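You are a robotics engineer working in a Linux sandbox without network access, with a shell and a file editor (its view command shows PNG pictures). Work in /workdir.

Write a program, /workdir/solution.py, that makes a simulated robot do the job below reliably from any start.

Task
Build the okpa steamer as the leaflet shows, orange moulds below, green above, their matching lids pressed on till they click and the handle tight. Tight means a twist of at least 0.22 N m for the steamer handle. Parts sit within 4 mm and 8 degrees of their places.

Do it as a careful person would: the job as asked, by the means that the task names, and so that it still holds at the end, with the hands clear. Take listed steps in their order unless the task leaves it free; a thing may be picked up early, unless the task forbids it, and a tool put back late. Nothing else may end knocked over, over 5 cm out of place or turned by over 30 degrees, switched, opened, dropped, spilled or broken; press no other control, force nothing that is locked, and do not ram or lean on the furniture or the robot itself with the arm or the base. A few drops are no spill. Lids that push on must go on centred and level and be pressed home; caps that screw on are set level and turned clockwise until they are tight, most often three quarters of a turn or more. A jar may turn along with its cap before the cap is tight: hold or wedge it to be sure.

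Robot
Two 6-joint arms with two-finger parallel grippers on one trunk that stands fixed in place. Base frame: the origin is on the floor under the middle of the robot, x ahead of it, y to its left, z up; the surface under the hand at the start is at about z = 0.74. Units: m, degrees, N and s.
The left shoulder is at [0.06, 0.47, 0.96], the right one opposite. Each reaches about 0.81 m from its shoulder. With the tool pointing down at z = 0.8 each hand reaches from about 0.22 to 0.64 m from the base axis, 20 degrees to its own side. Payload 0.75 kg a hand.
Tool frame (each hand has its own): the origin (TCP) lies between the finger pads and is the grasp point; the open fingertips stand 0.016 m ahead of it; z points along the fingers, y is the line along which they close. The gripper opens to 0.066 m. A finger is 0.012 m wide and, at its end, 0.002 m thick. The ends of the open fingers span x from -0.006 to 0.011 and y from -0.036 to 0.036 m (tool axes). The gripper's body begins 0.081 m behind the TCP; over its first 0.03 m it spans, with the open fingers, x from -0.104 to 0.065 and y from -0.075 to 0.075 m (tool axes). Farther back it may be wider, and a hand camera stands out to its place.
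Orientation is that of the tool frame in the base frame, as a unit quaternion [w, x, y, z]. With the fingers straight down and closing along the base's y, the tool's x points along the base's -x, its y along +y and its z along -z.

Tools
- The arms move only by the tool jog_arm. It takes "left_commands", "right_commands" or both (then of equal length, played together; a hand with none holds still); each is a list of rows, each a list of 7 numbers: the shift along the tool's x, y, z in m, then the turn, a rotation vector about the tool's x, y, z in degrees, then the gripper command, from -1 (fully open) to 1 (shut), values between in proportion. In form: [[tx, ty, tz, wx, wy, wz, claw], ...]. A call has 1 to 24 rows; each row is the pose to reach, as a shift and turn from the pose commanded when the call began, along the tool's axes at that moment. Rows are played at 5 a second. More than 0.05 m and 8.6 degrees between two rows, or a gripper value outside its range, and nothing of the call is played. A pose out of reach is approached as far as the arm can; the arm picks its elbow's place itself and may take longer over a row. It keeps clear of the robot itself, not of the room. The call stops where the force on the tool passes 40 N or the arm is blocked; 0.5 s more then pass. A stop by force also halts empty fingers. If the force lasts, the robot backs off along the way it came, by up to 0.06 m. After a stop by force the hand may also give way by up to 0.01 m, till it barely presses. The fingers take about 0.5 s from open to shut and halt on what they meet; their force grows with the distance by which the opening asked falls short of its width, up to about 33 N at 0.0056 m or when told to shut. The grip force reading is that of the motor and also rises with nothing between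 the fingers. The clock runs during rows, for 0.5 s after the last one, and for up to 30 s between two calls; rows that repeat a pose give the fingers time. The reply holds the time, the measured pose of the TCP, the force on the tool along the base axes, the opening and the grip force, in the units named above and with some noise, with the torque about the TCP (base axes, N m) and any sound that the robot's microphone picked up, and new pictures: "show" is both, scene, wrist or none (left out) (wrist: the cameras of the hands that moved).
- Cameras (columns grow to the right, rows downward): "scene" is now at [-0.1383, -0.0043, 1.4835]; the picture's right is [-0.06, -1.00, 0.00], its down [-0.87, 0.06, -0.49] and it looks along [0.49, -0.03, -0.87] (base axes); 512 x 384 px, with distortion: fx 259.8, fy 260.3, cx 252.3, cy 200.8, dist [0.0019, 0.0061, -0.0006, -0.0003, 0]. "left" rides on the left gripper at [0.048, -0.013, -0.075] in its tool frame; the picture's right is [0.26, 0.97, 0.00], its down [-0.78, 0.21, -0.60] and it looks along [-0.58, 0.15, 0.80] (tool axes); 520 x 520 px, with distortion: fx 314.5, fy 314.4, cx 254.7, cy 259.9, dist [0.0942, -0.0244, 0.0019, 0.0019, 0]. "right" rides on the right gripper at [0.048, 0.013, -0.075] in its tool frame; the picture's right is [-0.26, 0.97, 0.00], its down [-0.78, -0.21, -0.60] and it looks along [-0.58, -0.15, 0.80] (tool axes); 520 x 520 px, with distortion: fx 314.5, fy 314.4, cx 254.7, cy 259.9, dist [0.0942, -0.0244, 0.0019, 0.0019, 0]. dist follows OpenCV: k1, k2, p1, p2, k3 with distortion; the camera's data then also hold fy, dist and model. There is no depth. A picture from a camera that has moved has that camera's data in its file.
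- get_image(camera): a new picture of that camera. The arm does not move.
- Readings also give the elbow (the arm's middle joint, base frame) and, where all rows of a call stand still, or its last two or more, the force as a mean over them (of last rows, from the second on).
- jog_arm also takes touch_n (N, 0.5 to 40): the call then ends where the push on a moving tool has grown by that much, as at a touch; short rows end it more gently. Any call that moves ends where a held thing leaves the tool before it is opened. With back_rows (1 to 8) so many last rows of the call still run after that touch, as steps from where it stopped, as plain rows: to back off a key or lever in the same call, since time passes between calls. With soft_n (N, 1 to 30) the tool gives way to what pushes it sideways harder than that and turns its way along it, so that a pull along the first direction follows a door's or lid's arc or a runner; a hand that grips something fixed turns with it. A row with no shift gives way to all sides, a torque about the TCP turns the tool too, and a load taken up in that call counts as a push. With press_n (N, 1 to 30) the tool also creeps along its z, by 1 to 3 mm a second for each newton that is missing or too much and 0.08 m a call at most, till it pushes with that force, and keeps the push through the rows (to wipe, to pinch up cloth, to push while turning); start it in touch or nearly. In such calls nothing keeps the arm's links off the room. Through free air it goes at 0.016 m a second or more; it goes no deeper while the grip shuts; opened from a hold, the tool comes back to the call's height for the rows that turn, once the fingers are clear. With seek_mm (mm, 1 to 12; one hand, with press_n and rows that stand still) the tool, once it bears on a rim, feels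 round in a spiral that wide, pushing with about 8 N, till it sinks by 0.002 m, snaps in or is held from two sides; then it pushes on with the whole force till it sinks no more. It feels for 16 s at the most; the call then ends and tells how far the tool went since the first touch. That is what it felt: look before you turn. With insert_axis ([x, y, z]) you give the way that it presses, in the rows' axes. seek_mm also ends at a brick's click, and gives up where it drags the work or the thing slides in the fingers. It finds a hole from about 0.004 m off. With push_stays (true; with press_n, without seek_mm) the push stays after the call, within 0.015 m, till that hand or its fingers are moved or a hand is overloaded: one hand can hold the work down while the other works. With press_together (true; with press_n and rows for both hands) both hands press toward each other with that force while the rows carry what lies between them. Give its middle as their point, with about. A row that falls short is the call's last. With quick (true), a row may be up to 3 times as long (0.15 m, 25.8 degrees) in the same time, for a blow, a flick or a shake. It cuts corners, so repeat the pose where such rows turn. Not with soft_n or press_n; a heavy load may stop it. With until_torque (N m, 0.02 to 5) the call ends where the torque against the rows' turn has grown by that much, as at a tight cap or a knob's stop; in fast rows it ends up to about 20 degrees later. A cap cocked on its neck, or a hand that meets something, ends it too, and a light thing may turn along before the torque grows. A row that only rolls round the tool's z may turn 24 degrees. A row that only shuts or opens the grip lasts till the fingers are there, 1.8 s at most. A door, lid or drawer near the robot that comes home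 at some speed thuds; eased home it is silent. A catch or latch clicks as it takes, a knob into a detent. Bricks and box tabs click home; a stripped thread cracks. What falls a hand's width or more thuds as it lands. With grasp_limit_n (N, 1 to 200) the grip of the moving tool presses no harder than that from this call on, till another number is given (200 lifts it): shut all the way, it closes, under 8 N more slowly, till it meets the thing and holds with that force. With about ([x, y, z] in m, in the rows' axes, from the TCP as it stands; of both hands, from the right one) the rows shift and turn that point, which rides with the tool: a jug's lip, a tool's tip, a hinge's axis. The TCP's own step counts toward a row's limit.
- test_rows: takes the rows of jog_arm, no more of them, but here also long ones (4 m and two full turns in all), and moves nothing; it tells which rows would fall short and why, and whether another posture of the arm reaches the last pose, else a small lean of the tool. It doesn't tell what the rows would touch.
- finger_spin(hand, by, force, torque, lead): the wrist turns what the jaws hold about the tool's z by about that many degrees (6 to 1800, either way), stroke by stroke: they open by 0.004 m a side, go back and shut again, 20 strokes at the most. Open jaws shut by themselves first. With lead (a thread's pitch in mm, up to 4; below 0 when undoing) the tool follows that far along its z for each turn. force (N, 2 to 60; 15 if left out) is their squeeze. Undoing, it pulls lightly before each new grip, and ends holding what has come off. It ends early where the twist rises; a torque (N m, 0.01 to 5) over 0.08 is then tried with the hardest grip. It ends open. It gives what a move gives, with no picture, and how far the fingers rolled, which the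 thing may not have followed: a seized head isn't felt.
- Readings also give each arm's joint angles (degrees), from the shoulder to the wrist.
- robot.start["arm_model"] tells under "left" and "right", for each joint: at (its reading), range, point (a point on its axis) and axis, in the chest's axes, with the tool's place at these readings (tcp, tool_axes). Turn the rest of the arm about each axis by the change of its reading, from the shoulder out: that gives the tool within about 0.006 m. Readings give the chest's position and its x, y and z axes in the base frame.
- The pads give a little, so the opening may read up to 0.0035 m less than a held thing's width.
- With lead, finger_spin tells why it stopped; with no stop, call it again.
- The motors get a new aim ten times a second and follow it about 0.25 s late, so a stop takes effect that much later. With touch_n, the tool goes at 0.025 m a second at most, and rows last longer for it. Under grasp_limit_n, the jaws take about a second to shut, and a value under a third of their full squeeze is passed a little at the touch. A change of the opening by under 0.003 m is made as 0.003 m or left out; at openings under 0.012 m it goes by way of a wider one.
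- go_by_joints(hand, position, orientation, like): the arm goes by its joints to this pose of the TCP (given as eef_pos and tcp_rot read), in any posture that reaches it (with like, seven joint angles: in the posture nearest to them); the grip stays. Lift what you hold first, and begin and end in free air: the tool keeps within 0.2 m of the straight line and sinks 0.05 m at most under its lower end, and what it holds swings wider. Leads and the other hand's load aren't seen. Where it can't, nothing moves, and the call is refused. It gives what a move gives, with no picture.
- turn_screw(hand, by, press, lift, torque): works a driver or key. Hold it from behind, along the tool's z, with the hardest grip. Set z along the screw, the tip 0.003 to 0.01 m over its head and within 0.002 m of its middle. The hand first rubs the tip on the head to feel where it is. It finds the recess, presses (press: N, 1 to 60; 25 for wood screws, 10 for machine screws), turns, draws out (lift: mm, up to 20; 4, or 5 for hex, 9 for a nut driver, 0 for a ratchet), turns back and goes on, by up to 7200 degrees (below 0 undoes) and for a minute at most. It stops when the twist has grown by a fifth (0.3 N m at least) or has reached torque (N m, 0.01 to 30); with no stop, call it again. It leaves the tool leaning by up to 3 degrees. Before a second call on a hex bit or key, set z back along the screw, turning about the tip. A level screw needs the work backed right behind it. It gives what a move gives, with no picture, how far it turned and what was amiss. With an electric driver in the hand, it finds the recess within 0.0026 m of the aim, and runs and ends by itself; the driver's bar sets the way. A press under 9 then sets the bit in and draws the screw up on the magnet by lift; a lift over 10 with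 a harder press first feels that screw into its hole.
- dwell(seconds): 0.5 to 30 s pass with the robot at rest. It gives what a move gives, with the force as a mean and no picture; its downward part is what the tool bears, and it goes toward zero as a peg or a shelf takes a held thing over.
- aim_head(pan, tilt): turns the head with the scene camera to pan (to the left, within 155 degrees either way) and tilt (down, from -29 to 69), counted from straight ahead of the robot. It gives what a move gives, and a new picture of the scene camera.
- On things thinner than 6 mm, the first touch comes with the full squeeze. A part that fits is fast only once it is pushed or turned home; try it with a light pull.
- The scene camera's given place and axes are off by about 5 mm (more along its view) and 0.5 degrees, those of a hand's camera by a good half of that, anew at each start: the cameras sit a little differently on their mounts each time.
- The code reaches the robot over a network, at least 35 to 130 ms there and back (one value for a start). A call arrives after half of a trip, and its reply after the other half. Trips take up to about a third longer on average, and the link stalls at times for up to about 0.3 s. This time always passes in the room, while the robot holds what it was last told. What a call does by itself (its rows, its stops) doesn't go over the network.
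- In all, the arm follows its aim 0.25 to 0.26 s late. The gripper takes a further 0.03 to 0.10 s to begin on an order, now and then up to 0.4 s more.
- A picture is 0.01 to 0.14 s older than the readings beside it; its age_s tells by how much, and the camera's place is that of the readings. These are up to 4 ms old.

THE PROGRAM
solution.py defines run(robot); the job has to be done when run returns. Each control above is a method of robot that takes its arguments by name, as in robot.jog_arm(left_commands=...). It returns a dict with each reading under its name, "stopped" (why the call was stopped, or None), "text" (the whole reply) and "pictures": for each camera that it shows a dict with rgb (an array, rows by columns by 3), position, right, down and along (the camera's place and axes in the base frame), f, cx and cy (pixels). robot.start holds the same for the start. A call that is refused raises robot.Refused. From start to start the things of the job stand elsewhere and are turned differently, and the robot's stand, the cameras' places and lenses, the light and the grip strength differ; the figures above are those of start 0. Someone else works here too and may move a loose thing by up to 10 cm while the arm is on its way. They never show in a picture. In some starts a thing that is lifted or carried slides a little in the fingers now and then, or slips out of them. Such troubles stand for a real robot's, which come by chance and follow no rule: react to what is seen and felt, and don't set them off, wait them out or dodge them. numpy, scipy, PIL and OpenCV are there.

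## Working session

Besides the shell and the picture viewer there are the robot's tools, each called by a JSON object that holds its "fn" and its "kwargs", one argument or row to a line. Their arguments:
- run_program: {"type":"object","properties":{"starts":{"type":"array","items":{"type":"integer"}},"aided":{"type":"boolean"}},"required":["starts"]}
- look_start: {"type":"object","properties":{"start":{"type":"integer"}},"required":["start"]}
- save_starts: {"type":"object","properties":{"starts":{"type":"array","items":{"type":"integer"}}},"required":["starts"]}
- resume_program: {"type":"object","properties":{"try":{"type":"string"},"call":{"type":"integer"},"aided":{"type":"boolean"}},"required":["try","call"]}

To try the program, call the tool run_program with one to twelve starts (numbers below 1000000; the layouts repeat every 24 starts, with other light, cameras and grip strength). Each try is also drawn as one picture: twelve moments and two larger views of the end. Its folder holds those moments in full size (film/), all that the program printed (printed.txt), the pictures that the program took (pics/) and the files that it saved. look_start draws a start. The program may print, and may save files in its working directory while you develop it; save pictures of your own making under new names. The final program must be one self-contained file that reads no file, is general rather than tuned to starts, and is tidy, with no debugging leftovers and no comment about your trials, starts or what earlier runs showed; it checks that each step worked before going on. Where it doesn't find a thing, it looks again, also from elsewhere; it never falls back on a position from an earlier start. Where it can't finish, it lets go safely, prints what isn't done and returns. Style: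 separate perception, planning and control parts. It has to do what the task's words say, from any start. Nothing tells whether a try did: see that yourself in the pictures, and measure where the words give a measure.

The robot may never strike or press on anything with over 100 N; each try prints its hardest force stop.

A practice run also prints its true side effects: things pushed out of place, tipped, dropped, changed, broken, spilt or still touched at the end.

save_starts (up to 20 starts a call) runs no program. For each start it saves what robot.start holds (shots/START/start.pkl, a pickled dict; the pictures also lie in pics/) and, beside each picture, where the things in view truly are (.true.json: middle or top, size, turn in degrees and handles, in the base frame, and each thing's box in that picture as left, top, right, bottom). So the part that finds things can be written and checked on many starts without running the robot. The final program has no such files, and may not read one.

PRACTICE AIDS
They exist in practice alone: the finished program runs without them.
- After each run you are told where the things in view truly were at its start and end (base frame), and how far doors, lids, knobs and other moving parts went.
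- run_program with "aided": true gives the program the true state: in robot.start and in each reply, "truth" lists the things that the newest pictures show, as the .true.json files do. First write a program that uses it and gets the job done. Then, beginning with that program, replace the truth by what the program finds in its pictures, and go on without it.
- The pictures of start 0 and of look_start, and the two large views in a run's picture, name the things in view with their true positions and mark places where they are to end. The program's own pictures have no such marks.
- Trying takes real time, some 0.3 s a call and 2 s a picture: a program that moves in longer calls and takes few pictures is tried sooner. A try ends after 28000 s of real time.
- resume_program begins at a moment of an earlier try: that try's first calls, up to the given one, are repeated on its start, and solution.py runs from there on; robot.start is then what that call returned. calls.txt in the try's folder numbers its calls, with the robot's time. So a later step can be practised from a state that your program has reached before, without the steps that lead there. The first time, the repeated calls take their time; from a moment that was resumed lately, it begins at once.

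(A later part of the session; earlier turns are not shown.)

View /tmp/s.png

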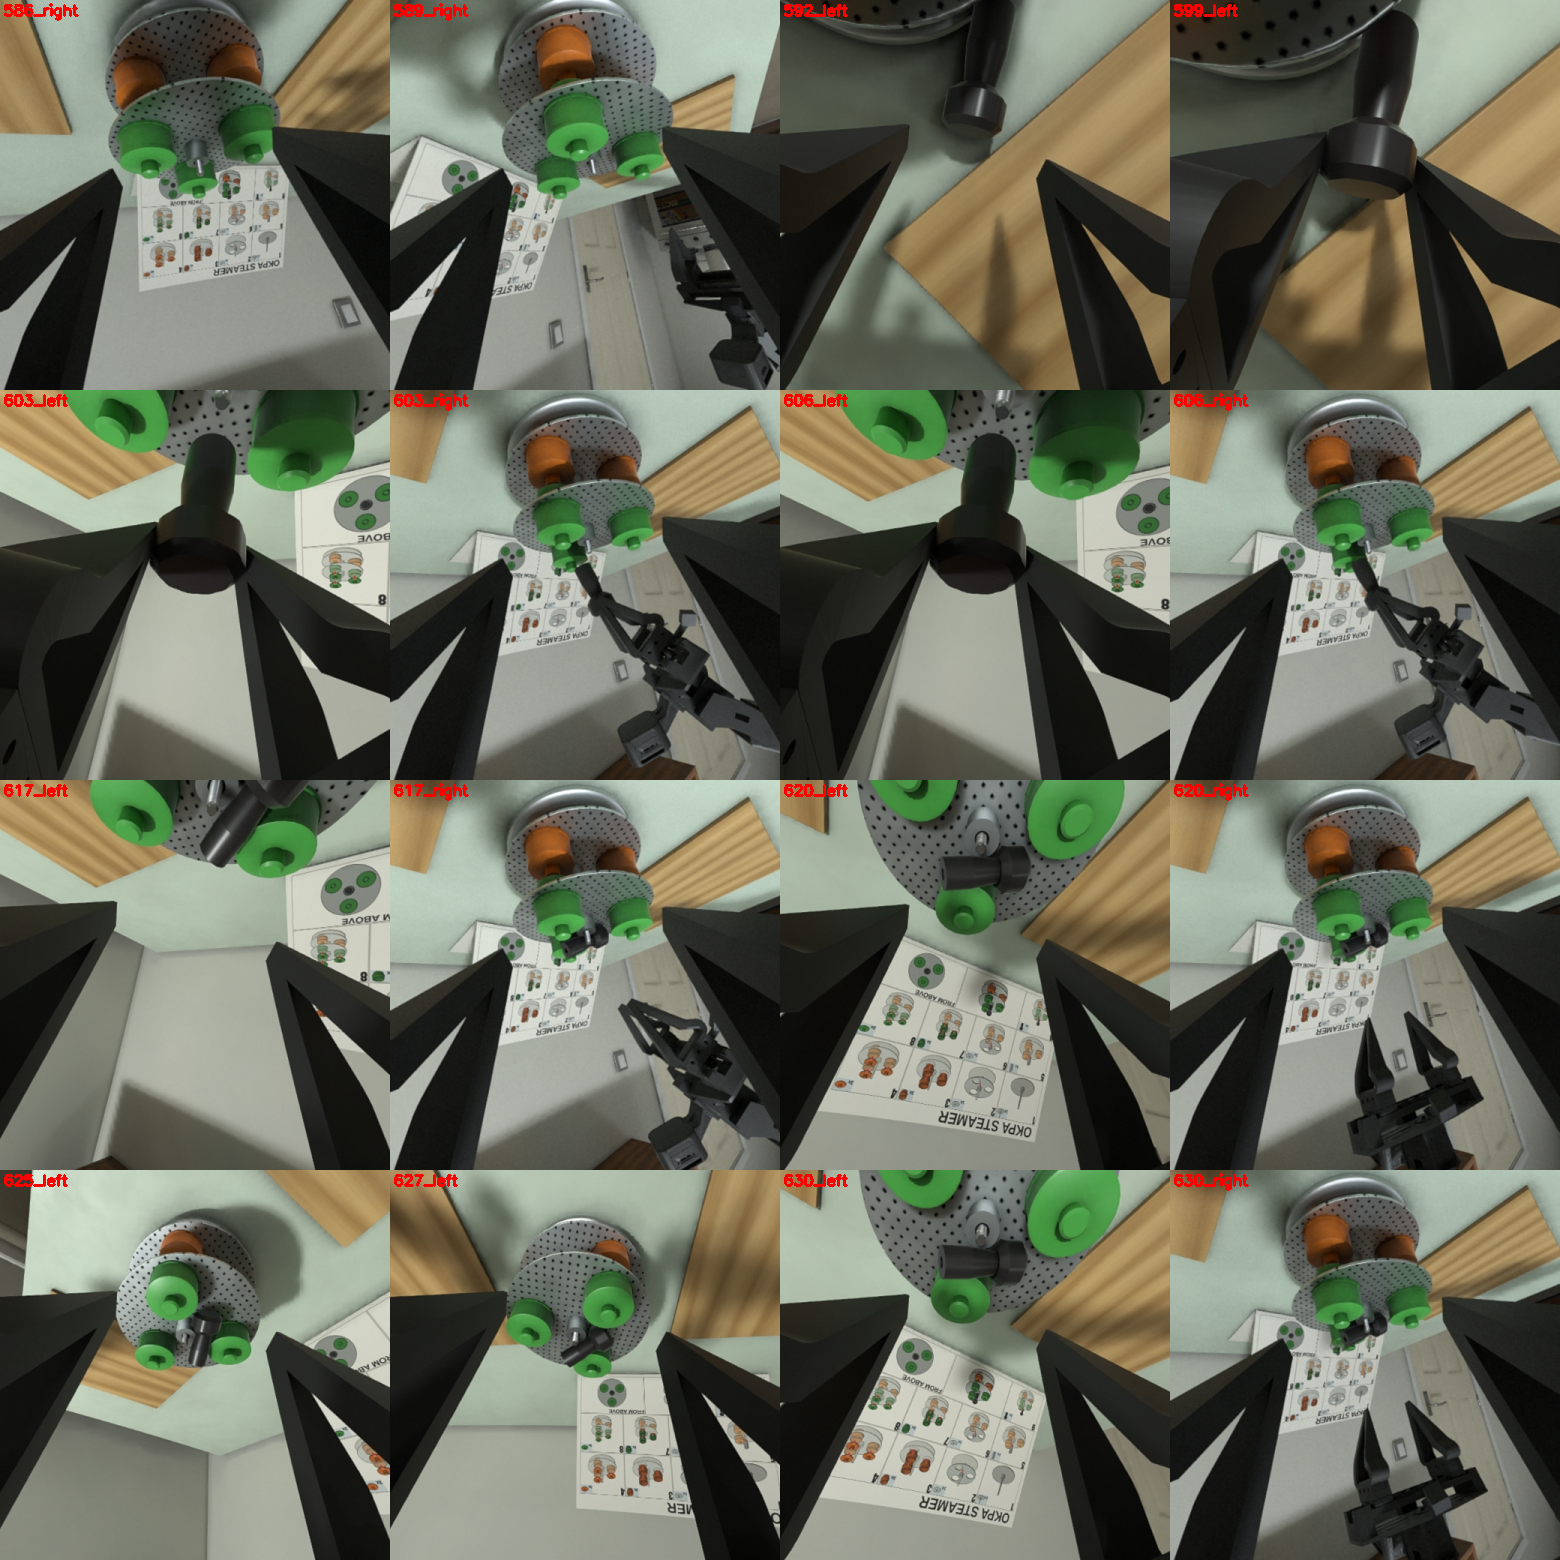

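```bash
cd /workdir; wc -l src/*; cat src/80_job*
```

```text
   351 src/10_geometry.py
   225 src/20_vision.py
   483 src/30_world.py
   120 src/40_planning.py
   276 src/50_transfer.py
   219 src/60_control.py
   511 src/70_skills.py
   189 src/80_job.py
  2374 total


# ======================================================================================================
# The job
# ======================================================================================================

class Unfinished(Exception):
    """The job cannot be completed."""


class Job:
    """The leaflet's steps, each tried till it has been seen to work."""

    TRIES = 7

    def __init__(self, robot):
        self.hands = Hands(robot)
        self.world, self.arms = self.hands.world, self.hands.arms
        self.failures = (Setback, robot.Refused)
        self.seat, self.tight = None, False

    def prepare(self):
        """Find the parts.  Gives the lower tier's seat."""
        for side, arm in self.arms.items():
            arm.swing(posture(side, *HOME))
        self.hands.find(lambda: all(part.known for part in self.world.parts))
        say('missing',[p.kind for p in self.world.parts if not p.known])
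        mould = self.loose("orange mould")[0]
        if not self.world.foot.known:
            raise Unfinished("no foot can be found")
        self.world.foot.built = True
        return tier_seat(self.world.foot, plan_tier_yaw(self.world, mould))

    def loose(self, kind):
        """The parts of a kind that are still to be built in.  If none is known, the table is searched."""
        def parts():
            return [part for part in self.world.loose() if part.kind == kind]

        if not self.hands.find(parts):
            raise Unfinished(f"no {kind} can be found")
        return parts()

    def carrier(self):
        return next((arm for arm in self.arms.values() if arm.part), None)

    def put_down(self, arm, seat=None, kept_free=None):
        """Put a held part on the table, where it lies well for going on to a seat."""
        bare = Tabletop(self.hands.scene()).bare
        world = self.world if kept_free is None else self.world.with_tier_at(kept_free)
        stop = plan_stop(world, arm.part, seat or handle_seat(world.foot), bare)
        if stop is None:
            raise Setback(f"there is no place to put the {arm.part.kind} down")
        say('stop',arm.part.kind,stop.T[:3,3],'tilt %.0f'%(tilt_of(stop.T)/DEG))
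        Delivery(self.hands, arm, stop).carry_out()

    def relay(self, part, seat=None, kept_free=None):
        """Move a part to a better place on the table; or else the part that is in the way of that."""
        if part.shape is TIER:
            spot, others = plan_clearing(self.world, part)
            for other in others:
                self.relay(other, kept_free=spot)
        cost, side = plan_reach(self.world, part)
        say('relay',part.kind,part.T[:3,3],side,round(cost,1))
        if np.isfinite(cost):
            self.hands.pick(self.arms[side], part)
            self.put_down(self.arms[side], seat, kept_free)
            return
        other = blocker(self.world, part)
        if other:
            self.relay(other)
        else:
            self.hands.find_again(part)
        raise Setback(f"the {part.kind} cannot be reached")

    def make_room(self):
        """Move the parts that would be out of reach behind the growing steamer."""
        for part in self.world.loose():
            if part.shape is not TIER and shut_in(self.world, part):
                self.relay(part)

    def fetch(self, kind, seats):
        """Get a part into a hand that can take it to one of the seats, if need be by way of the table."""
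        part, seat, side, extra_cost = plan_next(self.world, self.loose(kind), seats)
        say('=====',kind,side,round(extra_cost,1))
        if extra_cost > RELAY_COST:
            self.relay(part, seat)
            part, seat, side, extra_cost = plan_next(self.world, [part], seats)
            say('===== then',kind,side,round(extra_cost,1))
        self.hands.pick(self.arms[side], part, seat)
        return seat

    def place(self, kind, seats):
        """Put a part of a kind into one of the seats.  Gives that part."""
        if not self.carrier():
            self.seat = None
            self.seat = self.fetch(kind, seats)
        delivery = Delivery(self.hands, self.carrier(), self.seat)
        delivery.carry_out()
        self.seat = None
        return delivery.part

    def recover(self, trouble):
        seat = self.seat
        for arm in self.arms.values():
            self.hands.back_off(arm, seat)
        if isinstance(trouble, SteamerMoved):
            self.hands.find_steamer()
        if isinstance(trouble, BadGrip) or not self.carrier():
            self.seat = None
        if self.carrier() and not self.seat:
            self.put_down(self.carrier(), seat)
        if isinstance(trouble, NoClick):
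            self.hands.inspect(seat.bearer.bearer)

    def persist(self, step, *arguments):
        """Carry out a step; after each setback, put things in order and try again."""
        trouble = None
        for _ in range(self.TRIES):
            try:
                if trouble:
                    self.recover(trouble)
                return step(*arguments)
            except self.failures as failure:
                say('SETBACK',repr(failure))
                trouble = failure
        raise Unfinished(trouble)

    def fill_further(self, tier, colour):
        """Add a mould to a tier, or else a lid, or else check it.  Tells whether the tier is finished."""
        holes = hole_seats(self.world, tier)
        mouths = [lid_seat(mould) for mould in self.world.moulds_in(tier) if not mould.lid]
        if not (holes or mouths):
            return self.hands.inspect(tier)
        self.place(colour + (" mould" if holes else " lid"), holes or mouths)
        return False

    def fill(self, tier, colour):
        if not any(self.persist(self.fill_further, tier, colour) for _ in range(12)):
            raise Unfinished(f"the {colour} moulds do not stay in their holes")

    def add_tier(self, seat, colour):
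        """Thread a tier onto the post, and fill it with moulds and lids."""
        self.persist(self.make_room)
        tier = self.persist(self.place, "tier", [seat])
        self.fill(tier, colour)
        return tier

    def tighten(self, handle):
        Tightening(self.hands, handle).carry_out()
        self.tight = True

    def build(self):
        foot = self.world.foot
        lower = self.add_tier(self.persist(self.prepare), "orange")
        self.persist(self.place, "spacer", [spacer_seat(foot)])
        upper = self.add_tier(tier_seat(foot, like=lower), "green")
        self.persist(Alignment(self.hands, upper).carry_out)
        handle = self.persist(self.place, "handle", [handle_seat(foot)])
        self.persist(self.tighten, handle)
        self.fill(upper, "green")
        if not all(part.built for part in self.world.parts):
            raise Unfinished("the closed lower tier has lost a mould")

    def undone(self):
        left = Counter(part.kind for part in self.world.parts if not part.built)
        parts = ", ".join(f"{kind} ({count})" for kind, count in left.items()) or "nothing"
        return f"Not built in: {parts}.  The handle is {'tight' if self.tight else 'not tight'}."

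    def clear_hands(self):
        """Put down what is held, and take both hands away from the work."""
        for arm in self.arms.values():
            self.hands.back_off(arm)
            if arm.part:
                self.put_down(arm)
        for arm in self.arms.values():
            self.hands.go_home(arm)


def run(robot):
    job = Job(robot)
    try:
        job.build()
        print("The steamer is built and its handle is tight.")
    except Unfinished as reason:
        print(f"Stopped because {reason}.  {job.undone()}")
    try:
        job.persist(job.clear_hands)
    except Unfinished as reason:
        print(f"The hands could not be cleared: {reason}.")
```

```bash
cd /workdir; cat src/70_skills.py
```

```text
# ---- Looking and fetching ----------------------------------------------------------------------------

# Poses of the left tool (x, y, z, yaw and lean in degrees); the right one's are their mirror images.
HOME = (0.30, 0.46, 1.02, -10, 10)
SURVEY = [(0.40, 0.55, 1.00, -15, -30), (0.55, 0.45, 1.00, -90, -30), (0.45, 0.35, 1.00, -60, -30),
          (0.45, 0.40, 1.00, 15, -30), (0.40, 0.15, 0.97, -15, -20), (0.40, 0.15, 0.97, -45, -20),
          (0.30, 0.15, 1.00, -90, -30)]
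SURVEY_SHIFTS = [(0, 0, 0, 0, 0), (-0.03, 0.04, 0, 15, 0), (0.03, 0.02, 0.02, -15, 10)]


def posture(side, x, y, z, yaw, lean):
    sign = 1 if side == "left" else -1
    return backward(side, pose(leaning(sign * yaw * DEG, lean * DEG), (x, sign * y, z)))


class Hands:
    """What the two arms do together: keep out of each other's way, look about and pick parts up."""

    def __init__(self, robot):
        self.robot, self.world = robot, World()
        self.world.read(robot.start)
        self.arms = {side: Arm(robot, self.world, side) for side in SIDES}
        self.shifts = itertools.cycle(SURVEY_SHIFTS)
        for side, mounting in self.world.mountings.items():
            mounting.camera = measure_mount(side, robot.start)

    def partner(self, arm):
        return self.arms[arm.other.side]

    def nearest(self, point):
        return self.arms[min(SIDES, key=lambda side: norm(point - SHOULDER[side]))]

    def go_home(self, arm):
        home = posture(arm.side, *HOME)
        if np.abs(home - arm.q).max() > 3 * DEG:
            arm.travel(home)

    def move(self, arm, q, further=()):
        """Take an arm to a posture, once the other is out of the way of that and of further tool poses."""
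        apart = Room(self.world, arm.side, FULL_OPENING, self.world.parts, floor=0, other_hand=[arm.other.now])
        ways = [arm.mounting.tool(step) for leg in arm.route(q)[1] for step in leg[::2]]
        if min(apart.clearance(T) for T in [*ways, arm.mounting.tool(q), *further]) < 0.012:
            self.go_home(self.partner(arm))
        arm.travel(q)

    def shots(self, arms):
        rows = {arm.side + "_commands": [[0, 0, 0, 0, 0, 0, arm.claw]] for arm in arms}
        reply = self.robot.jog_arm(**rows, show="wrist")
        pictures = dict(reply["pictures"])
        for arm in arms:
            arm.take_in(reply)
        for arm in arms:
            arm.check_grip()
            if arm.side not in pictures:
                pictures.update(self.robot.get_image(camera=arm.side)["pictures"])
        return [Shot(self.world, arm.side, pictures[arm.side]) for arm in arms]

    def look(self, arms, parts):
        """Take new pictures.  Tells of each part that should show whether any of them shows it."""
        shown = {}
        for shot in self.shots(arms):
            for part, seen in self.world.observe(shot, list(dict.fromkeys(parts))).items():
                shown[part] = max(seen, shown.get(part, 0))
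        say('  look',[a.side[0] for a in arms],[(p.kind,int(b)) for p,b in shown.items() if not b],len(shown))
        note('look',{p.index[0]:(p.kind,p.T) for p in self.world.known()},{s:(m.offsets,m.base,m.camera,m.frame) for s,m in self.world.mountings.items()},[p.index[0] for p in parts])
        note('state',dump_state(self))
        return shown

    def scene(self):
        for arm in self.arms.values():
            self.go_home(arm)
        return self.robot.aim_head(pan=0, tilt=52)["pictures"]["scene"]

    def views(self, arm, point, distance, turns, lean=15 * DEG):
        """Pictures of a point from several sides."""
        shots = []
        for turn in np.array(turns) * DEG * (1 if arm.side == "left" else -1):
            q = viewpoint(arm.mounting, arm.room(), point, distance, bearing(arm.side, point) + turn, lean)
            shots += self.view_from(arm, q) if q is not None else []
        return shots

    def view_from(self, arm, q):
        self.move(arm, q)
        shot, = self.shots([arm])
        shot.shown = self.world.observe(shot, self.world.lying_about())
        return [shot]

    def watch(self, arm, working):
        """Post a hand where it sees the steamer, clear of these poses of the working hand."""
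        point = self.world.foot.T[:3, 3] + 0.09 * UP
        q = viewpoint(arm.mounting, arm.room(working), point, 0.35, bearing(arm.side, point), 42 * DEG)
        if q is None:
            self.go_home(arm)
        elif np.abs(q - arm.q).max() > 4 * DEG:
            arm.travel(q)

    def survey(self):
        """Pictures of the whole table from both hands, each time from somewhat different places."""
        shots, shift = [], next(self.shifts)
        for arm in self.arms.values():
            for view in SURVEY:
                shots += self.view_from(arm, posture(arm.side, *np.add(view, shift)))
            if self.world.foot.known:
                shots += self.views(arm, self.world.foot.T[:3, 3] + 0.04 * UP, 0.32, (-30, 30))
            self.go_home(arm)
        return shots

    def find(self, enough):
        """Search the table for the missing parts till enough of them are known.  Tells whether they are."""
        for _ in SURVEY_SHIFTS:
            if not enough():
                say('survey for',[p.kind for p in self.world.parts if not p.known])
                leads, shots = self.world.spot(self.scene()), self.survey()
                self.follow_up(leads[:2])
                self.follow_up(self.world.search(shots, KINDS)[:5])
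        return enough()

    def follow_up(self, leads):
        for kind, point in leads:
            if self.world.missing(kind):
                self.world.search(self.close_views(point), [kind])
                say('lead',kind,point,len(self.world.missing(kind)))

    def close_views(self, point):
        return self.views(self.nearest(point), point, 0.28, (-35, 0, 35))

    def find_again(self, part, seat=None):
        """Look from other sides at the place where a part was last, and search round it.

        A part that was right over its seat may have dropped in.
        """
        over_seat = seat and gap(part.shape, part.T, part.shape, seat.T) < 0.015
        places = [seat.T, part.T] if over_seat else [part.T]
        shots = self.close_views(np.minimum(part.middle, [1, 1, TABLE + 0.07]))
        self.world.forget(part)
        for T in places:
            if not part.known:
                self.world.try_out(part, T, shots)
        self.world.search(shots, [part.kind])
        say('find_again',part.kind,part.T[:3,3] if part.known else None,'was',places[-1][:3,3])

    def view_steamer(self):
        point = self.world.foot.T[:3, 3] + 0.08 * UP
        return [shot for arm in self.arms.values() for shot in self.views(arm, point, 0.3, (25, -20), 35 * DEG)]

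    def inspect(self, tier):
        """Look for all the moulds in the steamer, from four sides.  Tells whether this tier has kept its own."""
        shots, own = self.view_steamer(), set(self.world.moulds_in(tier))
        note('look',{p.index[0]:(p.kind,p.T) for p in self.world.known()},{s:(m.offsets,m.base,m.camera,m.frame) for s,m in self.world.mountings.items()},[p.index[0] for p in self.world.built()])
        note('state',dump_state(self))
        lost = [part for part in self.world.built() if part.shape is MOULD and self.world.is_gone(part, shots)]
        if own and own.issubset(lost):
            raise SteamerMoved("the steamer is not where it was")
        for mould in lost:
            if mould.lid:
                self.world.forget(mould.lid)
            self.find_again(mould)
        return own.isdisjoint(lost)

    def find_steamer(self):
        """Search for the steamer, which is not where it was."""
        point = self.world.foot.T[:3, 3] + 0.04 * UP
        for arm in sorted(self.arms.values(), key=lambda arm: arm.part is not None):
            if self.world.follow_steamer(self.views(arm, point, 0.38, (-25, 25))):
                return
        raise Setback("the steamer cannot be found")

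    def approach(self, arm, part, seat):
        """Bring the open hand close to a part and look at it.  Gives the tool's pose for the grip."""
        arm.opening, vouched = HOLDS[part.shape].opening, False
        for _ in range(4):
            grip, before = plan_grip(self.world, arm.side, part, seat), part.T
            if grip is None:
                raise Setback(f"the {part.kind} cannot be gripped")
            target = part.T @ grip
            self.move(arm, arm.mounting.joints(backed(target, 0.06)), [target, raised(target, 0.05)])
            near = [other for other in self.world.lying_about() if norm(other.middle - part.middle) < 0.15]
            self.world.loosen([part], spread(np.array([2, 2, 1]) * MM, 2 * DEG))
            if not (self.look([arm], near).get(part) or vouched or part.built):
                self.find_again(part)
                if not part.known or gap(part.shape, part.T, part.shape, before) > 0.02:
                    raise Setback(f"the {part.kind} is not where it was")
                vouched = True
                continue
            change = difference(spun_like(part.shape, part.T, before), before)
            say('approach',part.kind,arm.side,'lean %.0f roll %.0f'%(np.arccos(np.clip(-grip[2,2],-1,1))/DEG,grip[2,1]/DEG),'moved',mm(change))
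            if norm(change[:3]) < 0.008 and norm(change[3:]) < 8 * DEG:
                if arm.mounting.joints(nudge(before, change[:3], change[3:]) @ grip) is not None:
                    return nudge(before, change[:3], change[3:]) @ grip
        raise Setback(f"the {part.kind} does not keep still")

    def grasp(self, arm, part, seat=None):
        target = self.approach(arm, part, seat)
        arm.line(backed(target, 0.012), rest=1)
        arm.line(target, 0.004, rest=1)
        arm.settle(target, 1.5 * MM, tries=2)
        say('pick err',mm(difference(arm.tool,target)))
        arm.set_opening(0, gently=part.built)
        say('width',arm.mounting.width)
        if not HOLDS[part.shape].fits(arm.mounting.width):
            raise Setback(f"the {part.kind} is not in the grip")

    def pick(self, arm, part, seat=None):
        self.grasp(arm, part, seat)
        self.world.take(part, arm.mounting, HOLDS[part.shape].height)
        g0=part.local  # dev
        arm.leave(raised(arm.tool, way_up(self.world, part)))
        self.look([arm], [part])
        say('grip change',mm(difference(part.local,g0)))

    def back_off(self, arm, seat=None):
        """After a setback: take stock of what the hand holds, and get it into free air."""
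        part = arm.part
        if part and not HOLDS[part.shape].fits(arm.mounting.width):
            self.world.let_go(part)
        if arm.part:
            arm.leave(raised(arm.tool, way_up(self.world, part)))
        elif arm.opening < FULL_OPENING or not arm.aim_known:
            arm.set_opening(max(arm.mounting.width + 0.014, 0.03))
            arm.withdraw()
        if part and not part.holder:
            self.find_again(part, seat)


# ---- Putting in place --------------------------------------------------------------------------------

class Delivery:
    """A held part on its way into a seat.  The other hand's camera watches."""

    DIPS = 10

    def __init__(self, hands, arm, seat):
        self.hands, self.world, self.arm, self.seat = hands, hands.world, arm, seat
        self.part, self.hold = arm.part, HOLDS[arm.part.shape]
        self.watcher = hands.partner(arm) if seat.bearer else None
        self.narrow = seat.bearer and self.part.shape is not LID
        self.clicks = seat.bearer and self.part.shape is LID
        self.spin, arm.clicked = 0, False

    def tool_at(self, height, aside=(0, 0)):
        return nudge(self.seat.T, np.r_[aside, height]) @ pose(rot_z(self.spin)) @ inverse(self.part.local)

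    def miss(self):
        return difference(spun_like(self.part.shape, self.part.T, self.seat.T), self.seat.T)

    def look(self):
        steamer = self.world.built()
        shown = self.hands.look([arm for arm in (self.watcher, self.arm) if arm], steamer + [self.part])
        if self.watcher and not any(shown.get(part) for part in steamer):
            raise SteamerMoved("the steamer is not where it was")

    def approach(self):
        """Come over the seat, higher than the post till the steamer has been seen."""
        cost, self.spin = plan_spin(self.world, self.part, self.seat)
        if np.isinf(cost):
            raise BadGrip(f"the {self.part.kind} cannot be brought to its seat")
        joints, low = self.arm.mounting.joints, self.seat.entry + 0.015
        if self.watcher:
            high = max(low, TABLE + FOOT.height + 0.015 - self.seat.T[2, 3])
            self.hands.move(self.arm, next((q for q in (joints(self.tool_at(h)) for h in (high, low))
                                            if q is not None), None))
            self.hands.watch(self.watcher, [self.tool_at(height) for height in (0, 0.06, 0.12, 0.18)]
                             + [backed(self.tool_at(0), 0.07)])
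            self.look()
            say('hover',mm(self.miss()))
        if norm(self.miss()[:3] - UP * low) > 0.01:
            self.hands.move(self.arm, joints(self.tool_at(low)))

    def line_up(self):
        """Bring the part just over its entry, till the pictures agree that it is there."""
        for _ in range(4):
            self.arm.settle(self.tool_at(self.seat.entry + 0.004), self.seat.play, 2 * MM, self.part.local[:3, 3])
            a=mm(self.miss())  # dev
            self.look()
            say('entry',a,mm(self.miss()))
            if norm(self.miss()[:2]) < 1.2 * self.seat.play:
                return

    def dip(self, aside):
        """Go a little way past the entry.  Tells whether the part went in."""
        self.arm.line(self.tool_at(self.seat.entry - 0.002, aside), 0.002)
        a=mm(self.miss())  # dev
        self.arm.push(3)
        say('dip',np.round(np.array(aside)/MM,1),a[:3],mm(self.miss())[:3])
        return self.miss()[2] < self.seat.entry - 0.0035

    def feel_in(self):
        """Try the spots round the expected one, always the likeliest, till the part goes in."""
        spots = np.array(list(itertools.product(np.arange(-12, 13) * 0.8 * self.seat.play, repeat=2)))

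        def near(spot):
            return np.exp(-(np.linalg.norm(spots - spot, axis=-1) / (2.2 * self.seat.play)) ** 2)

        chance, aside = np.exp(-0.5 * (spots ** 2).sum(axis=1) / (3 * self.seat.play) ** 2), np.zeros(2)
        for _ in range(self.DIPS):
            if self.dip(aside):
                return True
            chance *= 1 - 0.7 * near(self.miss()[:2])
            aside = spots[(near(spots[:, None]) @ chance).argmax()]
            self.arm.line(self.tool_at(self.seat.entry + 0.006, aside), 0.004)
            self.arm.settle(self.tool_at(self.seat.entry + 0.003, aside), 2 * self.seat.play, 2 * MM,
                            self.part.local[:3, 3], tries=2)
        return False

    def enter(self):
        self.approach()
        for _ in range(3):
            self.line_up()
            if not self.narrow or self.feel_in():
                return
        raise BadGrip(f"the {self.part.kind} does not go into its seat")

    def lower(self):
        self.arm.line(self.tool_at(0), 0.005 if self.seat.entry > 0.025 else 0.002, rest=1)
        say('down',mm(self.miss()))

    def press(self):
        """Push the part home; a lid till it clicks."""
        for force in self.seat.pushes:
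            if not self.arm.clicked:
                self.arm.push(force)
                say('pushed',force,mm(self.miss()),self.arm.reply[self.arm.side+'_ft_force'],self.arm.mounting.width,extra(self.arm.reply))
        if self.clicks and self.miss()[2] < 0:
            self.rock()
        self.arm.relax()
        if self.clicks and not self.arm.clicked:
            raise NoClick(f"the {self.part.kind} does not click")
        if self.clicks:  # the tier is still tipped, and would spring back if the lid were let go there
            self.arm.line(self.tool_at(-0.5 * MM), 0.002, rest=1)
            say('eased',mm(self.miss()))

    def rock(self):
        """A tier tips outward under the push.  Tip the lid the same way, and round, till it clicks."""
        start, middle = self.arm.tool, pose(p=self.part.middle)
        outward = unit((self.part.middle - self.world.foot.middle) * [1, 1, 0])
        for force, side in itertools.product((21, 27), (0, 1, -1)):
            if not self.arm.clicked:
                tip = pose(rot(2.5 * DEG * (np.cross(UP, outward) + side * outward)))
                self.arm.line(middle @ tip @ inverse(middle) @ start, 0.003, rest=1, press=force)
                say('rocked',force,side,mm(self.miss()),self.arm.reply[self.arm.side+'_ft_force'],extra(self.arm.reply))

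    def release(self):
        self.arm.set_opening(self.hold.release, gently=bool(self.seat.bearer))
        self.world.let_go(self.part)
        self.world.loosen([self.part], spread(1.5 * MM, 2 * DEG))
        if self.clicks:
            self.build_in()
            self.world.unsettle(spun=self.seat.bearer.bearer)
        elif self.seat.bearer:
            self.world.unsettle()
        else:
            self.part.local = dropped(self.part.shape, self.part.T)
            self.world.loosen([self.part], spread(3 * MM, 4 * DEG))
        self.arm.withdraw()

    def build_in(self):
        self.world.build_in(self.part, self.seat.bearer, self.seat.T, 0.6 * self.seat.play)

    def seated(self):
        miss = self.miss()
        return norm(miss[:2]) < 6 * MM and abs(miss[2]) < 3.5 * MM and norm(miss[3:5]) < 6 * DEG

    def carry_out(self):
        self.enter()
        self.lower()
        self.press()
        self.release()
        self.look()
        say('released',mm(self.miss()))
        if self.seat.bearer and not self.part.built:
            if not self.seated():
                self.hands.find_again(self.part, self.seat)
            if not (self.part.known and self.seated()):
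                raise Setback(f"the {self.part.kind} does not sit right")
            self.build_in()


# ---- Bringing the tiers into line --------------------------------------------------------------------

class Alignment:
    """Pressing the lids on turns the upper tier a little.  A hand turns it back by the knob of a lid."""

    CLOSE_ENOUGH = 1.3 * DEG
    PLAY = 1.9 * DEG  # how far a mould slides in its hole before the tier follows

    def __init__(self, hands, tier):
        self.hands, self.world, self.tier = hands, hands.world, tier

    def turn(self):
        lids = [mould.lid for mould in self.world.moulds_in(self.tier)]
        (_, side), lid = min(((plan_reach(self.world, lid), lid) for lid in lids), key=lambda option: option[0])
        arm, post = self.hands.arms[side], self.world.foot.middle
        self.hands.grasp(arm, lid)
        twist, start, radius = self.world.twist(lids), arm.tool, (lid.middle - post) * [1, 1, 0]
        back = np.clip(self.world.twist([lid]), -15 * DEG, 15 * DEG)
        for angle in (back + np.sign(twist) * self.PLAY, back):
            arm.settle(nudge(start, rot_z(-angle) @ unit(radius) * HOLE_CIRCLE - radius), 0.6 * MM)
            say('turned',twist/DEG,back/DEG,angle/DEG,mm(difference(arm.tool,nudge(start, rot_z(-angle) @ unit(radius) * HOLE_CIRCLE - radius))))
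        arm.set_opening(HOLDS[LID].release, gently=True)
        arm.withdraw()
        about = pose(p=post)
        for part in self.world.with_load(self.tier):
            part.local = about @ pose(rot_z(-np.clip(twist, -15 * DEG, 15 * DEG))) @ inverse(about) @ part.local
        self.world.loosen([lid.bearer, lid], spread(MM, 0))
        self.world.unsettle(spun=self.tier)

    def twist(self):
        return abs(self.world.twist(self.world.with_load(self.tier)[1:]))

    def carry_out(self):
        say('twist',self.twist()/DEG)
        for _ in range(3):
            if self.twist() > self.CLOSE_ENOUGH:
                self.turn()
                self.hands.view_steamer()
                say('twist',self.twist()/DEG)
        if self.twist() > 2.5 * self.CLOSE_ENOUGH:
            raise Setback("the upper tier does not come into line with the lower")


# ---- Screwing the handle down ------------------------------------------------------------------------

class Tightening:
    """A hand turns the handle clockwise, stroke by stroke, till it feels it tight."""

    TIGHT = 0.31  # N m: what the task asks for, and a margin for the error of the reading
    MOST_TURNS = 10

    def __init__(self, hands, handle):
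        self.hands, self.world, self.handle, self.hold = hands, hands.world, handle, HOLDS[HANDLE]
        cost, self.lean, first, last, side = min((*plan_stroke(self.world, side, handle), side) for side in SIDES)
        say('stroke',side,self.lean/DEG,(first-last)/DEG)
        if np.isinf(cost):
            raise Setback("the handle cannot be reached")
        self.arm, self.watcher = hands.arms[side], hands.arms[opposite(side)]
        self.spins = np.linspace(first, last, int((first - last) / (13 * DEG)) + 2)

    def tool_at(self, spin):
        return pose(p=self.handle.T[:3, 3]) @ self.hold.tool(spin, self.lean)

    def turn(self, start, end, press=0):
        spins = np.linspace(start, end, int(abs(end - start) / (4 * DEG)) + 2)[1:]
        path = [self.arm.mounting.joints(self.tool_at(spin)) for spin in spins]
        if any(q is None for q in path):
            raise Setback("the hand cannot turn round the handle")
        self.arm.follow([path], press=press)

    def stroke(self, press):
        """Turn in steps, and give after each the torque that is read against the turn."""
        for start, end in zip(self.spins, self.spins[1:]):
            self.turn(start, end, press)
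            yield self.arm.reply[self.arm.side + "_ft_torque"][2]

    def look(self, twist=0):
        """Follow the steamer, which creeps over the table, and turns along under a strong twist."""
        slid = spread(np.array([2, 2, 0]) * MM, UP * (8 if twist > 0.2 else 1) * DEG)
        self.world.loosen(self.world.with_load(self.world.foot), slid)
        self.world.loosen([self.handle], spread(np.array([0.3, 0.3, 0.5]) * MM, 0.5 * DEG))
        if not self.hands.look([self.watcher, self.arm], self.world.built()[::-1]).get(self.handle):
            raise SteamerMoved("the steamer is not where it was")

    def reach(self):
        """Put the open jaws round the knob."""
        tools = [self.tool_at(spin) for spin in self.spins[::2]]
        self.arm.opening = self.hold.opening
        self.hands.move(self.arm, self.arm.mounting.joints(backed(tools[0], 0.06)), tools)
        self.hands.watch(self.watcher, tools)
        self.look()
        self.arm.line(self.tool_at(self.spins[0]), 0.004, rest=1)

    def work(self, friction, press):
        """One stroke with the knob in the grip.  Gives the twists that it met, each a mean of two readings."""
        self.arm.settle(self.tool_at(self.spins[0]), 1.2 * MM, tries=2)
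        self.arm.set_opening(0, gently=True)
        if not self.hold.fits(self.arm.mounting.width):
            raise Setback("the handle is not in the grip")
        twists, before = [], 0
        for spin, reading, idle in zip(self.spins[1:], self.stroke(press), friction):
            twists.append((before + reading - idle) / 2)
            before = reading - idle
            if twists[-1] > self.TIGHT:
                break
        self.arm.relax()
        self.arm.set_opening(self.hold.opening, gently=True)
        self.look(max(twists))
        self.turn(spin, self.spins[0])
        return twists

    def gap(self):
        return self.handle.T[2, 3] - max(part.T[2, 3] for part in self.world.built() if part.shape is TIER) \
            - TIER.height

    def carry_out(self):
        """An empty stroke shows the arm's own friction.  A steamer that turns along is pressed down harder."""
        self.reach()
        friction, press = list(self.stroke(0)), 3
        say('friction',friction)
        self.turn(self.spins[-1], self.spins[0])
        for _ in range(int(self.MOST_TURNS * 2 * np.pi / (self.spins[0] - self.spins[-1]))):
            twists = self.work(friction, press)
            say('twists',np.round(np.array(twists)*100).astype(int),'gap %.1f'%(self.gap()/MM),press)
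            if twists[-1] > self.TIGHT:
                self.arm.withdraw()
                if self.gap() > 0.003:
                    raise Setback("the handle is stuck above the tier")
                return
            if np.median(twists) > 0.12:
                press = min(press + 5, 18)
        raise Unfinished("the handle does not get tight")
```

```bash
cd /workdir; cat src/60_control.py; cat picrun.py; cat t47.py
```

```text
# ======================================================================================================
# Control
# ======================================================================================================

class Setback(Exception):
    """A step did not work out, and has to be looked at and tried again."""


class BadGrip(Setback):
    """A part cannot be put in its seat the way it is held."""


class NoClick(BadGrip):
    """A lid has been pressed on in vain."""


class SteamerMoved(Setback):
    """The steamer does not show where it should."""


class Servo:
    """How far the soft joints of an arm rest from their aims, through sag, friction and loads."""

    STIFFNESS = np.array([100, 240, 230, 52, 120, 10.0])

    def __init__(self, side):
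        self.side = side

    def give(self, q, force):
        """How far the joints give way while the pads exert this force."""
        return jacobian(self.side, q, carry(forward(self.side, q)[0], PAD))[:3].T @ force / self.STIFFNESS

    def slack(self, q):
        """The sag of each joint, and the half width of the band in which friction holds it."""
        T, axes, _ = forward(self.side, q)
        fore = np.sin(q[1] + q[2])
        both = fore + np.sin(q[1] + UPPER_BEND)
        along, across = np.cross(T[:3, 2], -UP) @ axes.T, np.cross(T[:3, 0], -UP) @ axes.T
        sag = np.array([0, 0.75 * both, 0.53 * fore, 0, 0, -0.55 * across[5]]) + along * [0, 0.19, 0.06, 0.57, 0.41, 0]
        return sag * DEG, np.array([0.28, max(0.52 * both - 0.09, 0.15), 0.41 + 0.1 * fore, 0.14, 0.14, 0.35]) * DEG

    def aim(self, q, heading=0, weight=0):
        """The aim at which the joints come to q, moving the way of heading and bearing a weight."""
        sag, band = self.slack(q)
        return q - sag + heading * band + self.give(q, UP * weight)


class Arm:
    """One arm with its gripper."""

    STILL = np.array([0.05, 0.07, 0.08, 0.2, 0.15, 0.4]) * DEG
    NO_LIMIT = 200  # N of squeeze

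    def __init__(self, robot, world, side):
        self.robot, self.world, self.side = robot, world, side
        self.mounting, self.servo = world.mountings[side], Servo(side)
        self.other = world.mountings[opposite(side)]
        self.heading, self.trim, self.opening = np.zeros(6), np.zeros(6), FULL_OPENING
        self.aimed, self.aim_known = self.servo.aim(self.q), False
        self.reply, self.clicked = None, False

    @property
    def q(self):
        return self.mounting.q

    @property
    def tool(self):
        return self.mounting.now

    @property
    def part(self):
        return next((part for part in self.world.parts if part.holder is self.mounting), None)

    @property
    def claw(self):
        return float(np.clip(1 - 2 * self.opening / FULL_OPENING, -1, 1))

    def room(self, other_hand=()):
        return Room(self.world, self.side, max(self.mounting.width, self.opening), load=self.part,
                    other_hand=[self.other.now, *other_hand])

    def swing(self, q):
        """Let the robot take the arm to a posture by itself; after that its aim is known exactly."""
        aim = self.servo.aim(q)
        T = forward(self.side, aim)[0]
        x, y, z, w = Rotation.from_matrix(T[:3, :3]).as_quat()
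        like = np.insert(aim * JOINT_SIGNS[self.side] / DEG, 2, 0)
        self.world.read(self.robot.go_by_joints(hand=self.side, position=T[:3, 3].tolist(),
                                                orientation=[w, x, y, z], like=like.tolist()))
        self.aimed, self.aim_known, self.heading = aim, True, np.zeros(6)

    def within_rows(self, start, end):
        """Aims up to the end that are at most a row apart."""
        d = difference(forward(self.side, end)[0], forward(self.side, start)[0])
        if norm(d[:3]) < 0.047 and norm(d[3:]) < 8 * DEG:
            return [end]
        return self.within_rows(start, (start + end) / 2) + self.within_rows((start + end) / 2, end)

    def send(self, aims):
        """Play aims as rows.  Tells whether all of them were played."""
        steps = [step for a, b in zip([self.aimed] + aims, aims) for step in self.within_rows(a, b)]
        while steps:
            back, rows = inverse(forward(self.side, self.aimed)[0]), []
            for aim in steps[:24]:
                T = back @ forward(self.side, aim)[0]
                turn = rotvec(T[:3, :3]) / DEG
                if rows and norm(turn - rows[-1][3:6]) > 8.5:
                    break
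                rows.append([*T[:3, 3].tolist(), *turn.tolist(), self.claw])
            self.aimed, steps = steps[len(rows) - 1], steps[len(rows):]
            if not self.take_in(self.robot.jog_arm(**{self.side + "_commands": rows}, show="none")):
                return False
        return True

    def take_in(self, reply):
        """Read the reply to a move.  Tells whether that went through."""
        self.world.read(reply)
        self.reply = reply
        self.clicked |= any(sound in reply["text"] for sound in ("click", "snap"))
        if reply["stopped"] or "out of reach" in reply["text"]:
            say('STOPPED',self.side,extra(reply))
            self.aimed, self.aim_known = self.servo.aim(self.q), False
            return False
        return True

    def check_grip(self):
        if self.part and not HOLDS[self.part.shape].fits(self.mounting.width):
            raise Setback(f"the {self.part.kind} has slipped out of the grip")

    def follow(self, legs, rest=0, press=0):
        """Move along legs of joint angles, ahead of sag and friction, and pressing down with a force."""
        aims, before = [], self.q
        weight = (HOLDS[self.part.shape].weight if self.part else 0) - press
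        for leg in legs:
            moving = np.abs(np.array(leg) - before).max(axis=0) > self.STILL
            self.heading = self.heading * moving
            for k, q in enumerate(leg):
                step = q - before
                turns = moving & (np.abs(step) > 0.005 * DEG) & (np.sign(step) != self.heading)
                self.heading = np.where(turns, np.sign(step), self.heading)
                if k == 0 and turns[:3].any():
                    aims.append(self.servo.aim(before, 0.7 * self.heading, weight) + self.trim)
                aims.append(self.servo.aim(q, self.heading, weight) + self.trim)
                before = q
        if not self.send(aims + aims[-1:] * rest):
            raise Setback("the arm was stopped")
        self.check_grip()
        return before - self.q

    def route(self, q):
        if q is None:
            raise Setback("the hand cannot reach where it should go")
        return route(self.mounting, self.room(), self.q, q)

    def travel(self, q):
        """Go through free air.  An arm that ends far from where it should has lost track of its aim."""
        self.trim = np.zeros(6)
        if np.abs(self.follow(self.route(q)[1])).max() > 2 * DEG or not self.aim_known:
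            say('resync',self.side,(self.q-q)/DEG)
            self.swing(q)

    def line(self, T, step=0.008, rest=0, press=0):
        path = straight_path(self.mounting, self.tool, T, step)
        if path is None:
            raise Setback("the hand cannot go straight to where it should")
        return self.follow([path], rest, press)

    def leave(self, T):
        """Go straight up or back to T.

        As far as the reach calls for it, the way bends toward the shoulder; at worst the arm just lifts.
        """
        inward = unit((SHOULDER[self.side] - T[:3, 3]) * [1, 1, 0])
        paths = (straight_path(self.mounting, self.tool, nudge(T, inward * pull), 0.008)
                 for pull in (0, 0.005, 0.01, 0.02, 0.035))
        self.follow([next(filter(None, paths), joint_path(self.q, self.q - [0, 8 * DEG, 0, 0, 0, 0]))])

    def settle(self, T, across, upright=1.5 * MM, point=PAD, tries=5):
        """Correct the joints till a point of the tool is where it would be at T."""
        for _ in range(tries):
            off = carry(T, point) - carry(self.tool, point)
            if norm(off[:2]) < across and abs(off[2]) < upright and norm(difference(T, self.tool)[3:]) < DEG:
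                return
            self.trim = self.trim + np.clip(0.3 * self.line(T, 0.004, rest=1), -0.15 * DEG, 0.15 * DEG)
            note('settle',self.side,difference(self.tool,T),self.trim.copy())  # dev

    def push(self, force):
        """Add a downward push of the pads to the present aim."""
        change = self.servo.give(self.q, -UP * force)
        if not self.send([self.aimed + change * share for share in (0.4, 0.7, 1)]):
            raise Setback("the arm was stopped")

    def relax(self):
        """Stay in place without pushing."""
        self.heading, self.trim = np.zeros(6), np.zeros(6)
        self.send(list(np.linspace(self.aimed, self.servo.aim(self.q), 4)[1:]))

    def set_opening(self, opening, gently=False):
        """Open or shut the jaws.  Gently, the squeeze comes and goes by stages and gives the work no jolt."""
        if gently and opening:
            self.squeeze(10, 3)
        self.opening = min(opening, FULL_OPENING)
        if not gently:
            self.send([self.aimed] * 2)
        elif opening:
            self.squeeze(self.NO_LIMIT)
        else:
            self.squeeze(7, 16, self.NO_LIMIT)

    def squeeze(self, *limits):
        for limit in limits:
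            rows = {self.side + "_commands": [[0, 0, 0, 0, 0, 0, self.claw]]}
            self.take_in(self.robot.jog_arm(**rows, grasp_limit_n=limit, show="none"))

    def withdraw(self):
        """Draw the open jaws back from a part; they open fully with the next move."""
        self.leave(backed(self.tool, 0.06))
        self.opening = FULL_OPENING
"""dev: replay perception from the pictures of a run without log"""
from lib import *
class PicRun:
    def __init__(s,run):
        s.d=glob.glob(f'/workdir/runs/{run}*')[0];n=s.d.split('start')[1]
        s.start=pickle.load(open(f'/workdir/shots/{n}/start.pkl','rb'))
        s.w=World();s.w.read(s.start);s.off={}
        for h,m in s.w.mountings.items():
            m.camera=measure_mount(h,s.start)
            s.off[h]=difference(given_camera(s.start['pictures'][h]),forward(h,m.q)[0]@CAMERA_MOUNT[h])
        s.files=sorted((int(os.path.basename(f).split('_')[0]),os.path.basename(f)[:-4].split('_')[1],f) for f in glob.glob(s.d+'/pics/*.png'))
    def pic(s,i,h):
        f=[f for j,c,f in s.files if j==i and c==h][0];p=json.load(open(f[:-3]+'json'));p['rgb']=cv2.imread(f)[:,:,::-1].copy();return p
    def q(s,i,h):
        G=given_camera(s.pic(i,h));return backward(h,nudge(G,-s.off[h][:3],-s.off[h][3:])@inverse(CAMERA_MOUNT[h]))
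    def sides(s,i): return [c for j,c,f in s.files if j==i and c!='scene']
    def idx(s,a,b): return sorted({j for j,c,f in s.files if a<=j<=b and c!='scene'})
    def shots(s,i,width={},home=True):
        for h,m in s.w.mountings.items():
            if h in s.sides(i): m.q=s.q(i,h);m.width=width.get(h,FULL_OPENING)
            elif home: m.q=posture(h,*HOME);m.width=FULL_OPENING
        return [Shot(s.w,h,s.pic(i,h)) for h in s.sides(i)]
    def views(s,a,b):
        out=[]
        for i in s.idx(a,b):
            for sh in s.shots(i): sh.shown=s.w.observe(sh,s.w.lying_about());sh.i=i;out.append(sh)
        return out
    def state(s):
        for p in s.w.parts: print(' ',p.kind,None if not p.known else (np.round(p.middle,3),'tilt %.1f yaw %.1f'%(tilt_of(p.T)/DEG,yaw_of(p.T)/DEG)))
from picrun import *
for dz,dyaw in((.025,0),(.028,-8),(.012,3)):
    R=PicRun('032_start292');R.w=w=pickle.load(open('/tmp/w_292b.pkl','rb'))
    for p in w.parts: p.shape=KINDS[p.kind][0]
    foot,lower,upper=w.parts[:3];seat=tier_seat(foot,like=lower)
    w.put(upper,nudge(seat.T,UP*dz,UP*dyaw*DEG),spread(2*MM,2*DEG));upper.confirmed=True
    h=Hands.__new__(Hands);h.world=w;h.close_views=lambda point:R.views(462,466)
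    h.find_again(upper,seat)
    print(dz,dyaw,upper.known and difference(spun_like(TIER,upper.T,seat.T),seat.T)/[MM,MM,MM,DEG,DEG,DEG])
```

```bash
cd /workdir; export OMP_NUM_THREADS=1 OPENBLAS_NUM_THREADS=1; python - <<'E'
import cv2,numpy as np
d='runs/034_start324/pics/'
def L(n): return cv2.imread(d+n+'.png')
def crop(n,x,y,r=90,s=520):
    im=L(n);im=cv2.copyMakeBorder(im,r,r,r,r,cv2.BORDER_CONSTANT)
    c=cv2.resize(im[y:y+2*r,x:x+2*r],(s,s),interpolation=cv2.INTER_CUBIC);cv2.putText(c,n,(5,20),0,.7,(0,0,255),2);return c
a=np.hstack([crop('603_left',275,70,110),crop('606_left',285,70,110),crop('617_left',300,70,110)])
b=np.hstack([crop('603_right',255,215,60),crop('606_right',255,215,60),crop('617_right',255,215,60)])
cv2.imwrite('/tmp/s.png',np.vstack([a,b]))
E
grep -n "def handle_seat" -A14 src/*.py; grep -n "^HANDLE\b\|^HANDLE =" -B1 -A8 src/*.py; grep -n "^FOOT =" -A6 src/*.py; grep -n "^TIER =" -A6 src/*.py;  grep -n "^HOLDS" -A14 src/*.py
```

```text
src/50_transfer.py:269:def handle_seat(foot):
src/50_transfer.py-270-    """Where the handle rests before it is turned: on the start of the thread."""
src/50_transfer.py-271-    height = COLLAR + 2 * TIER.height + SPACER.height + THREAD
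src/50_transfer.py-272-    return Seat(foot, pose(p=UP * height), FOOT.height - height, 0.5 * MM, [4])
src/50_transfer.py-273-
src/50_transfer.py-274-
src/50_transfer.py-275-def lid_seat(mould):
src/50_transfer.py-276-    return Seat(mould, pose(p=UP * (MOULD.height - PLUG)), PLUG, 1.2 * MM, [8, 8, 3])
src/10_geometry.py-327-SPACER = Shape([(5.3, 0), (5.3, 50), (11, 50), (11, 0), (5.3, 0)], rings=[0, 1, 2, 3], walls=[2])
src/10_geometry.py:328:HANDLE = Shape([(0, 68.6), (13.6, 68.6), (17.5, 64.7), (17.5, 50.6), (11.3, 44.7), (8.4, 44.7), (11.5, 22.4),
src/10_geometry.py-329-                (11.5, 0), (0, 0)], rings=[1, 2, 3, 7], walls=[1, 2, 3, 5, 6])
src/10_geometry.py-330-
src/10_geometry.py-331-# The room that the steamer will take up once its lower tier is filled, and once its upper one is.
src/10_geometry.py-332-HALF_STEAMER = Shape([(0, 81), (69, 81), (88, 70), (88, 36), (95, 36), (95, 0)], rings=[], walls=[])
src/10_geometry.py-333-FULL_STEAMER = Shape([(0, 156), (69, 156), (88, 145), (88, 111), (95, 111), (95, 0)], rings=[], walls=[])
src/10_geometry.py-334-
src/10_geometry.py-335-# Each kind of part, in the leaflet's order: its shape, the tint that sets it off, and how many there are.
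src/10_geometry.py-336-KINDS = {"foot": (FOOT, None, 1), "tier": (TIER, None, 2),
src/10_geometry.py:319:FOOT = Shape([(0, 150), (3, 150), (3.75, 149), (3.75, 132), (4.9, 128.5), (4.9, 32), (13, 32), (13, 5.6),
src/10_geometry.py-320-              (88, 3.6), (88, 0), (0, 0)], rings=[1, 6, 7, 8], walls=[2, 4, 6])
src/10_geometry.py-321-TIER = Shape([(5.35, 0), (5.35, 25), (13, 25), (13, 1.6), (95, 1.6), (95, 0), (5.35, 0)], rings=[1, 2, 3, 4],
src/10_geometry.py-322-             walls=[2], holes=[rot_z(k * 120 * DEG)[:2, 0] * HOLE_CIRCLE / MM for k in range(3)])
src/10_geometry.py-323-MOULD = Shape([(0, 3), (18.8, 3), (24.2, 23.9), (24.2, 48), (27.05, 48), (27.05, 22.9), (28.5, 22.9),
src/10_geometry.py-324-               (28.5, 21.9), (23.5, 21.9), (21.3, 0), (0, 0)], rings=[3, 4, 6, 7, 9], walls=[4, 8])
src/10_geometry.py-325-LID = Shape([(0, 24), (8, 24), (9, 23), (8, 11), (28, 9.8), (28, 6.8), (24, 6.8), (20, 0), (0, 0)],
src/10_geometry.py:321:TIER = Shape([(5.35, 0), (5.35, 25), (13, 25), (13, 1.6), (95, 1.6), (95, 0), (5.35, 0)], rings=[1, 2, 3, 4],
src/10_geometry.py-322-             walls=[2], holes=[rot_z(k * 120 * DEG)[:2, 0] * HOLE_CIRCLE / MM for k in range(3)])
src/10_geometry.py-323-MOULD = Shape([(0, 3), (18.8, 3), (24.2, 23.9), (24.2, 48), (27.05, 48), (27.05, 22.9), (28.5, 22.9),
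src/10_geometry.py-324-               (28.5, 21.9), (23.5, 21.9), (21.3, 0), (0, 0)], rings=[3, 4, 6, 7, 9], walls=[4, 8])
src/10_geometry.py-325-LID = Shape([(0, 24), (8, 24), (9, 23), (8, 11), (28, 9.8), (28, 6.8), (24, 6.8), (20, 0), (0, 0)],
src/10_geometry.py-326-            rings=[2, 3, 4, 5, 7], walls=[2, 6])
src/10_geometry.py-327-SPACER = Shape([(5.3, 0), (5.3, 50), (11, 50), (11, 0), (5.3, 0)], rings=[0, 1, 2, 3], walls=[2])
src/50_transfer.py:30:HOLDS = {TIER: Hold(16, 26, 1.5, 55, 54, 0), MOULD: Hold(37, 54.1, 0.3, 135, 70, 0),
src/50_transfer.py-31-         LID: Hold(19.8, 17.5, 0.1, 50, 74, 10), SPACER: Hold(37, 22, 0.4, 90, 146, 10),
src/50_transfer.py-32-         HANDLE: Hold(57.5, 35, 0.4, 90, 146, 20)}
src/50_transfer.py-33-SPINS = np.arange(24) * 15 * DEG
src/50_transfer.py-34-RELAY_COST = 5.0  # a part goes by way of the table where the direct way costs this much more
src/50_transfer.py-35-
src/50_transfer.py-36-
src/50_transfer.py-37-class Seat:
src/50_transfer.py-38-    """Where a part belongs: over a point of the part that bears it, or on the table.
src/50_transfer.py-39-
src/50_transfer.py-40-    The part is lined up within the play, goes straight down from the entry height, and is pressed home
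src/50_transfer.py-41-    by the pushes, each on top of the last.
src/50_transfer.py-42-    """
src/50_transfer.py-43-
src/50_transfer.py-44-    def __init__(self, bearer, offset, entry, play, pushes, like=None):
```

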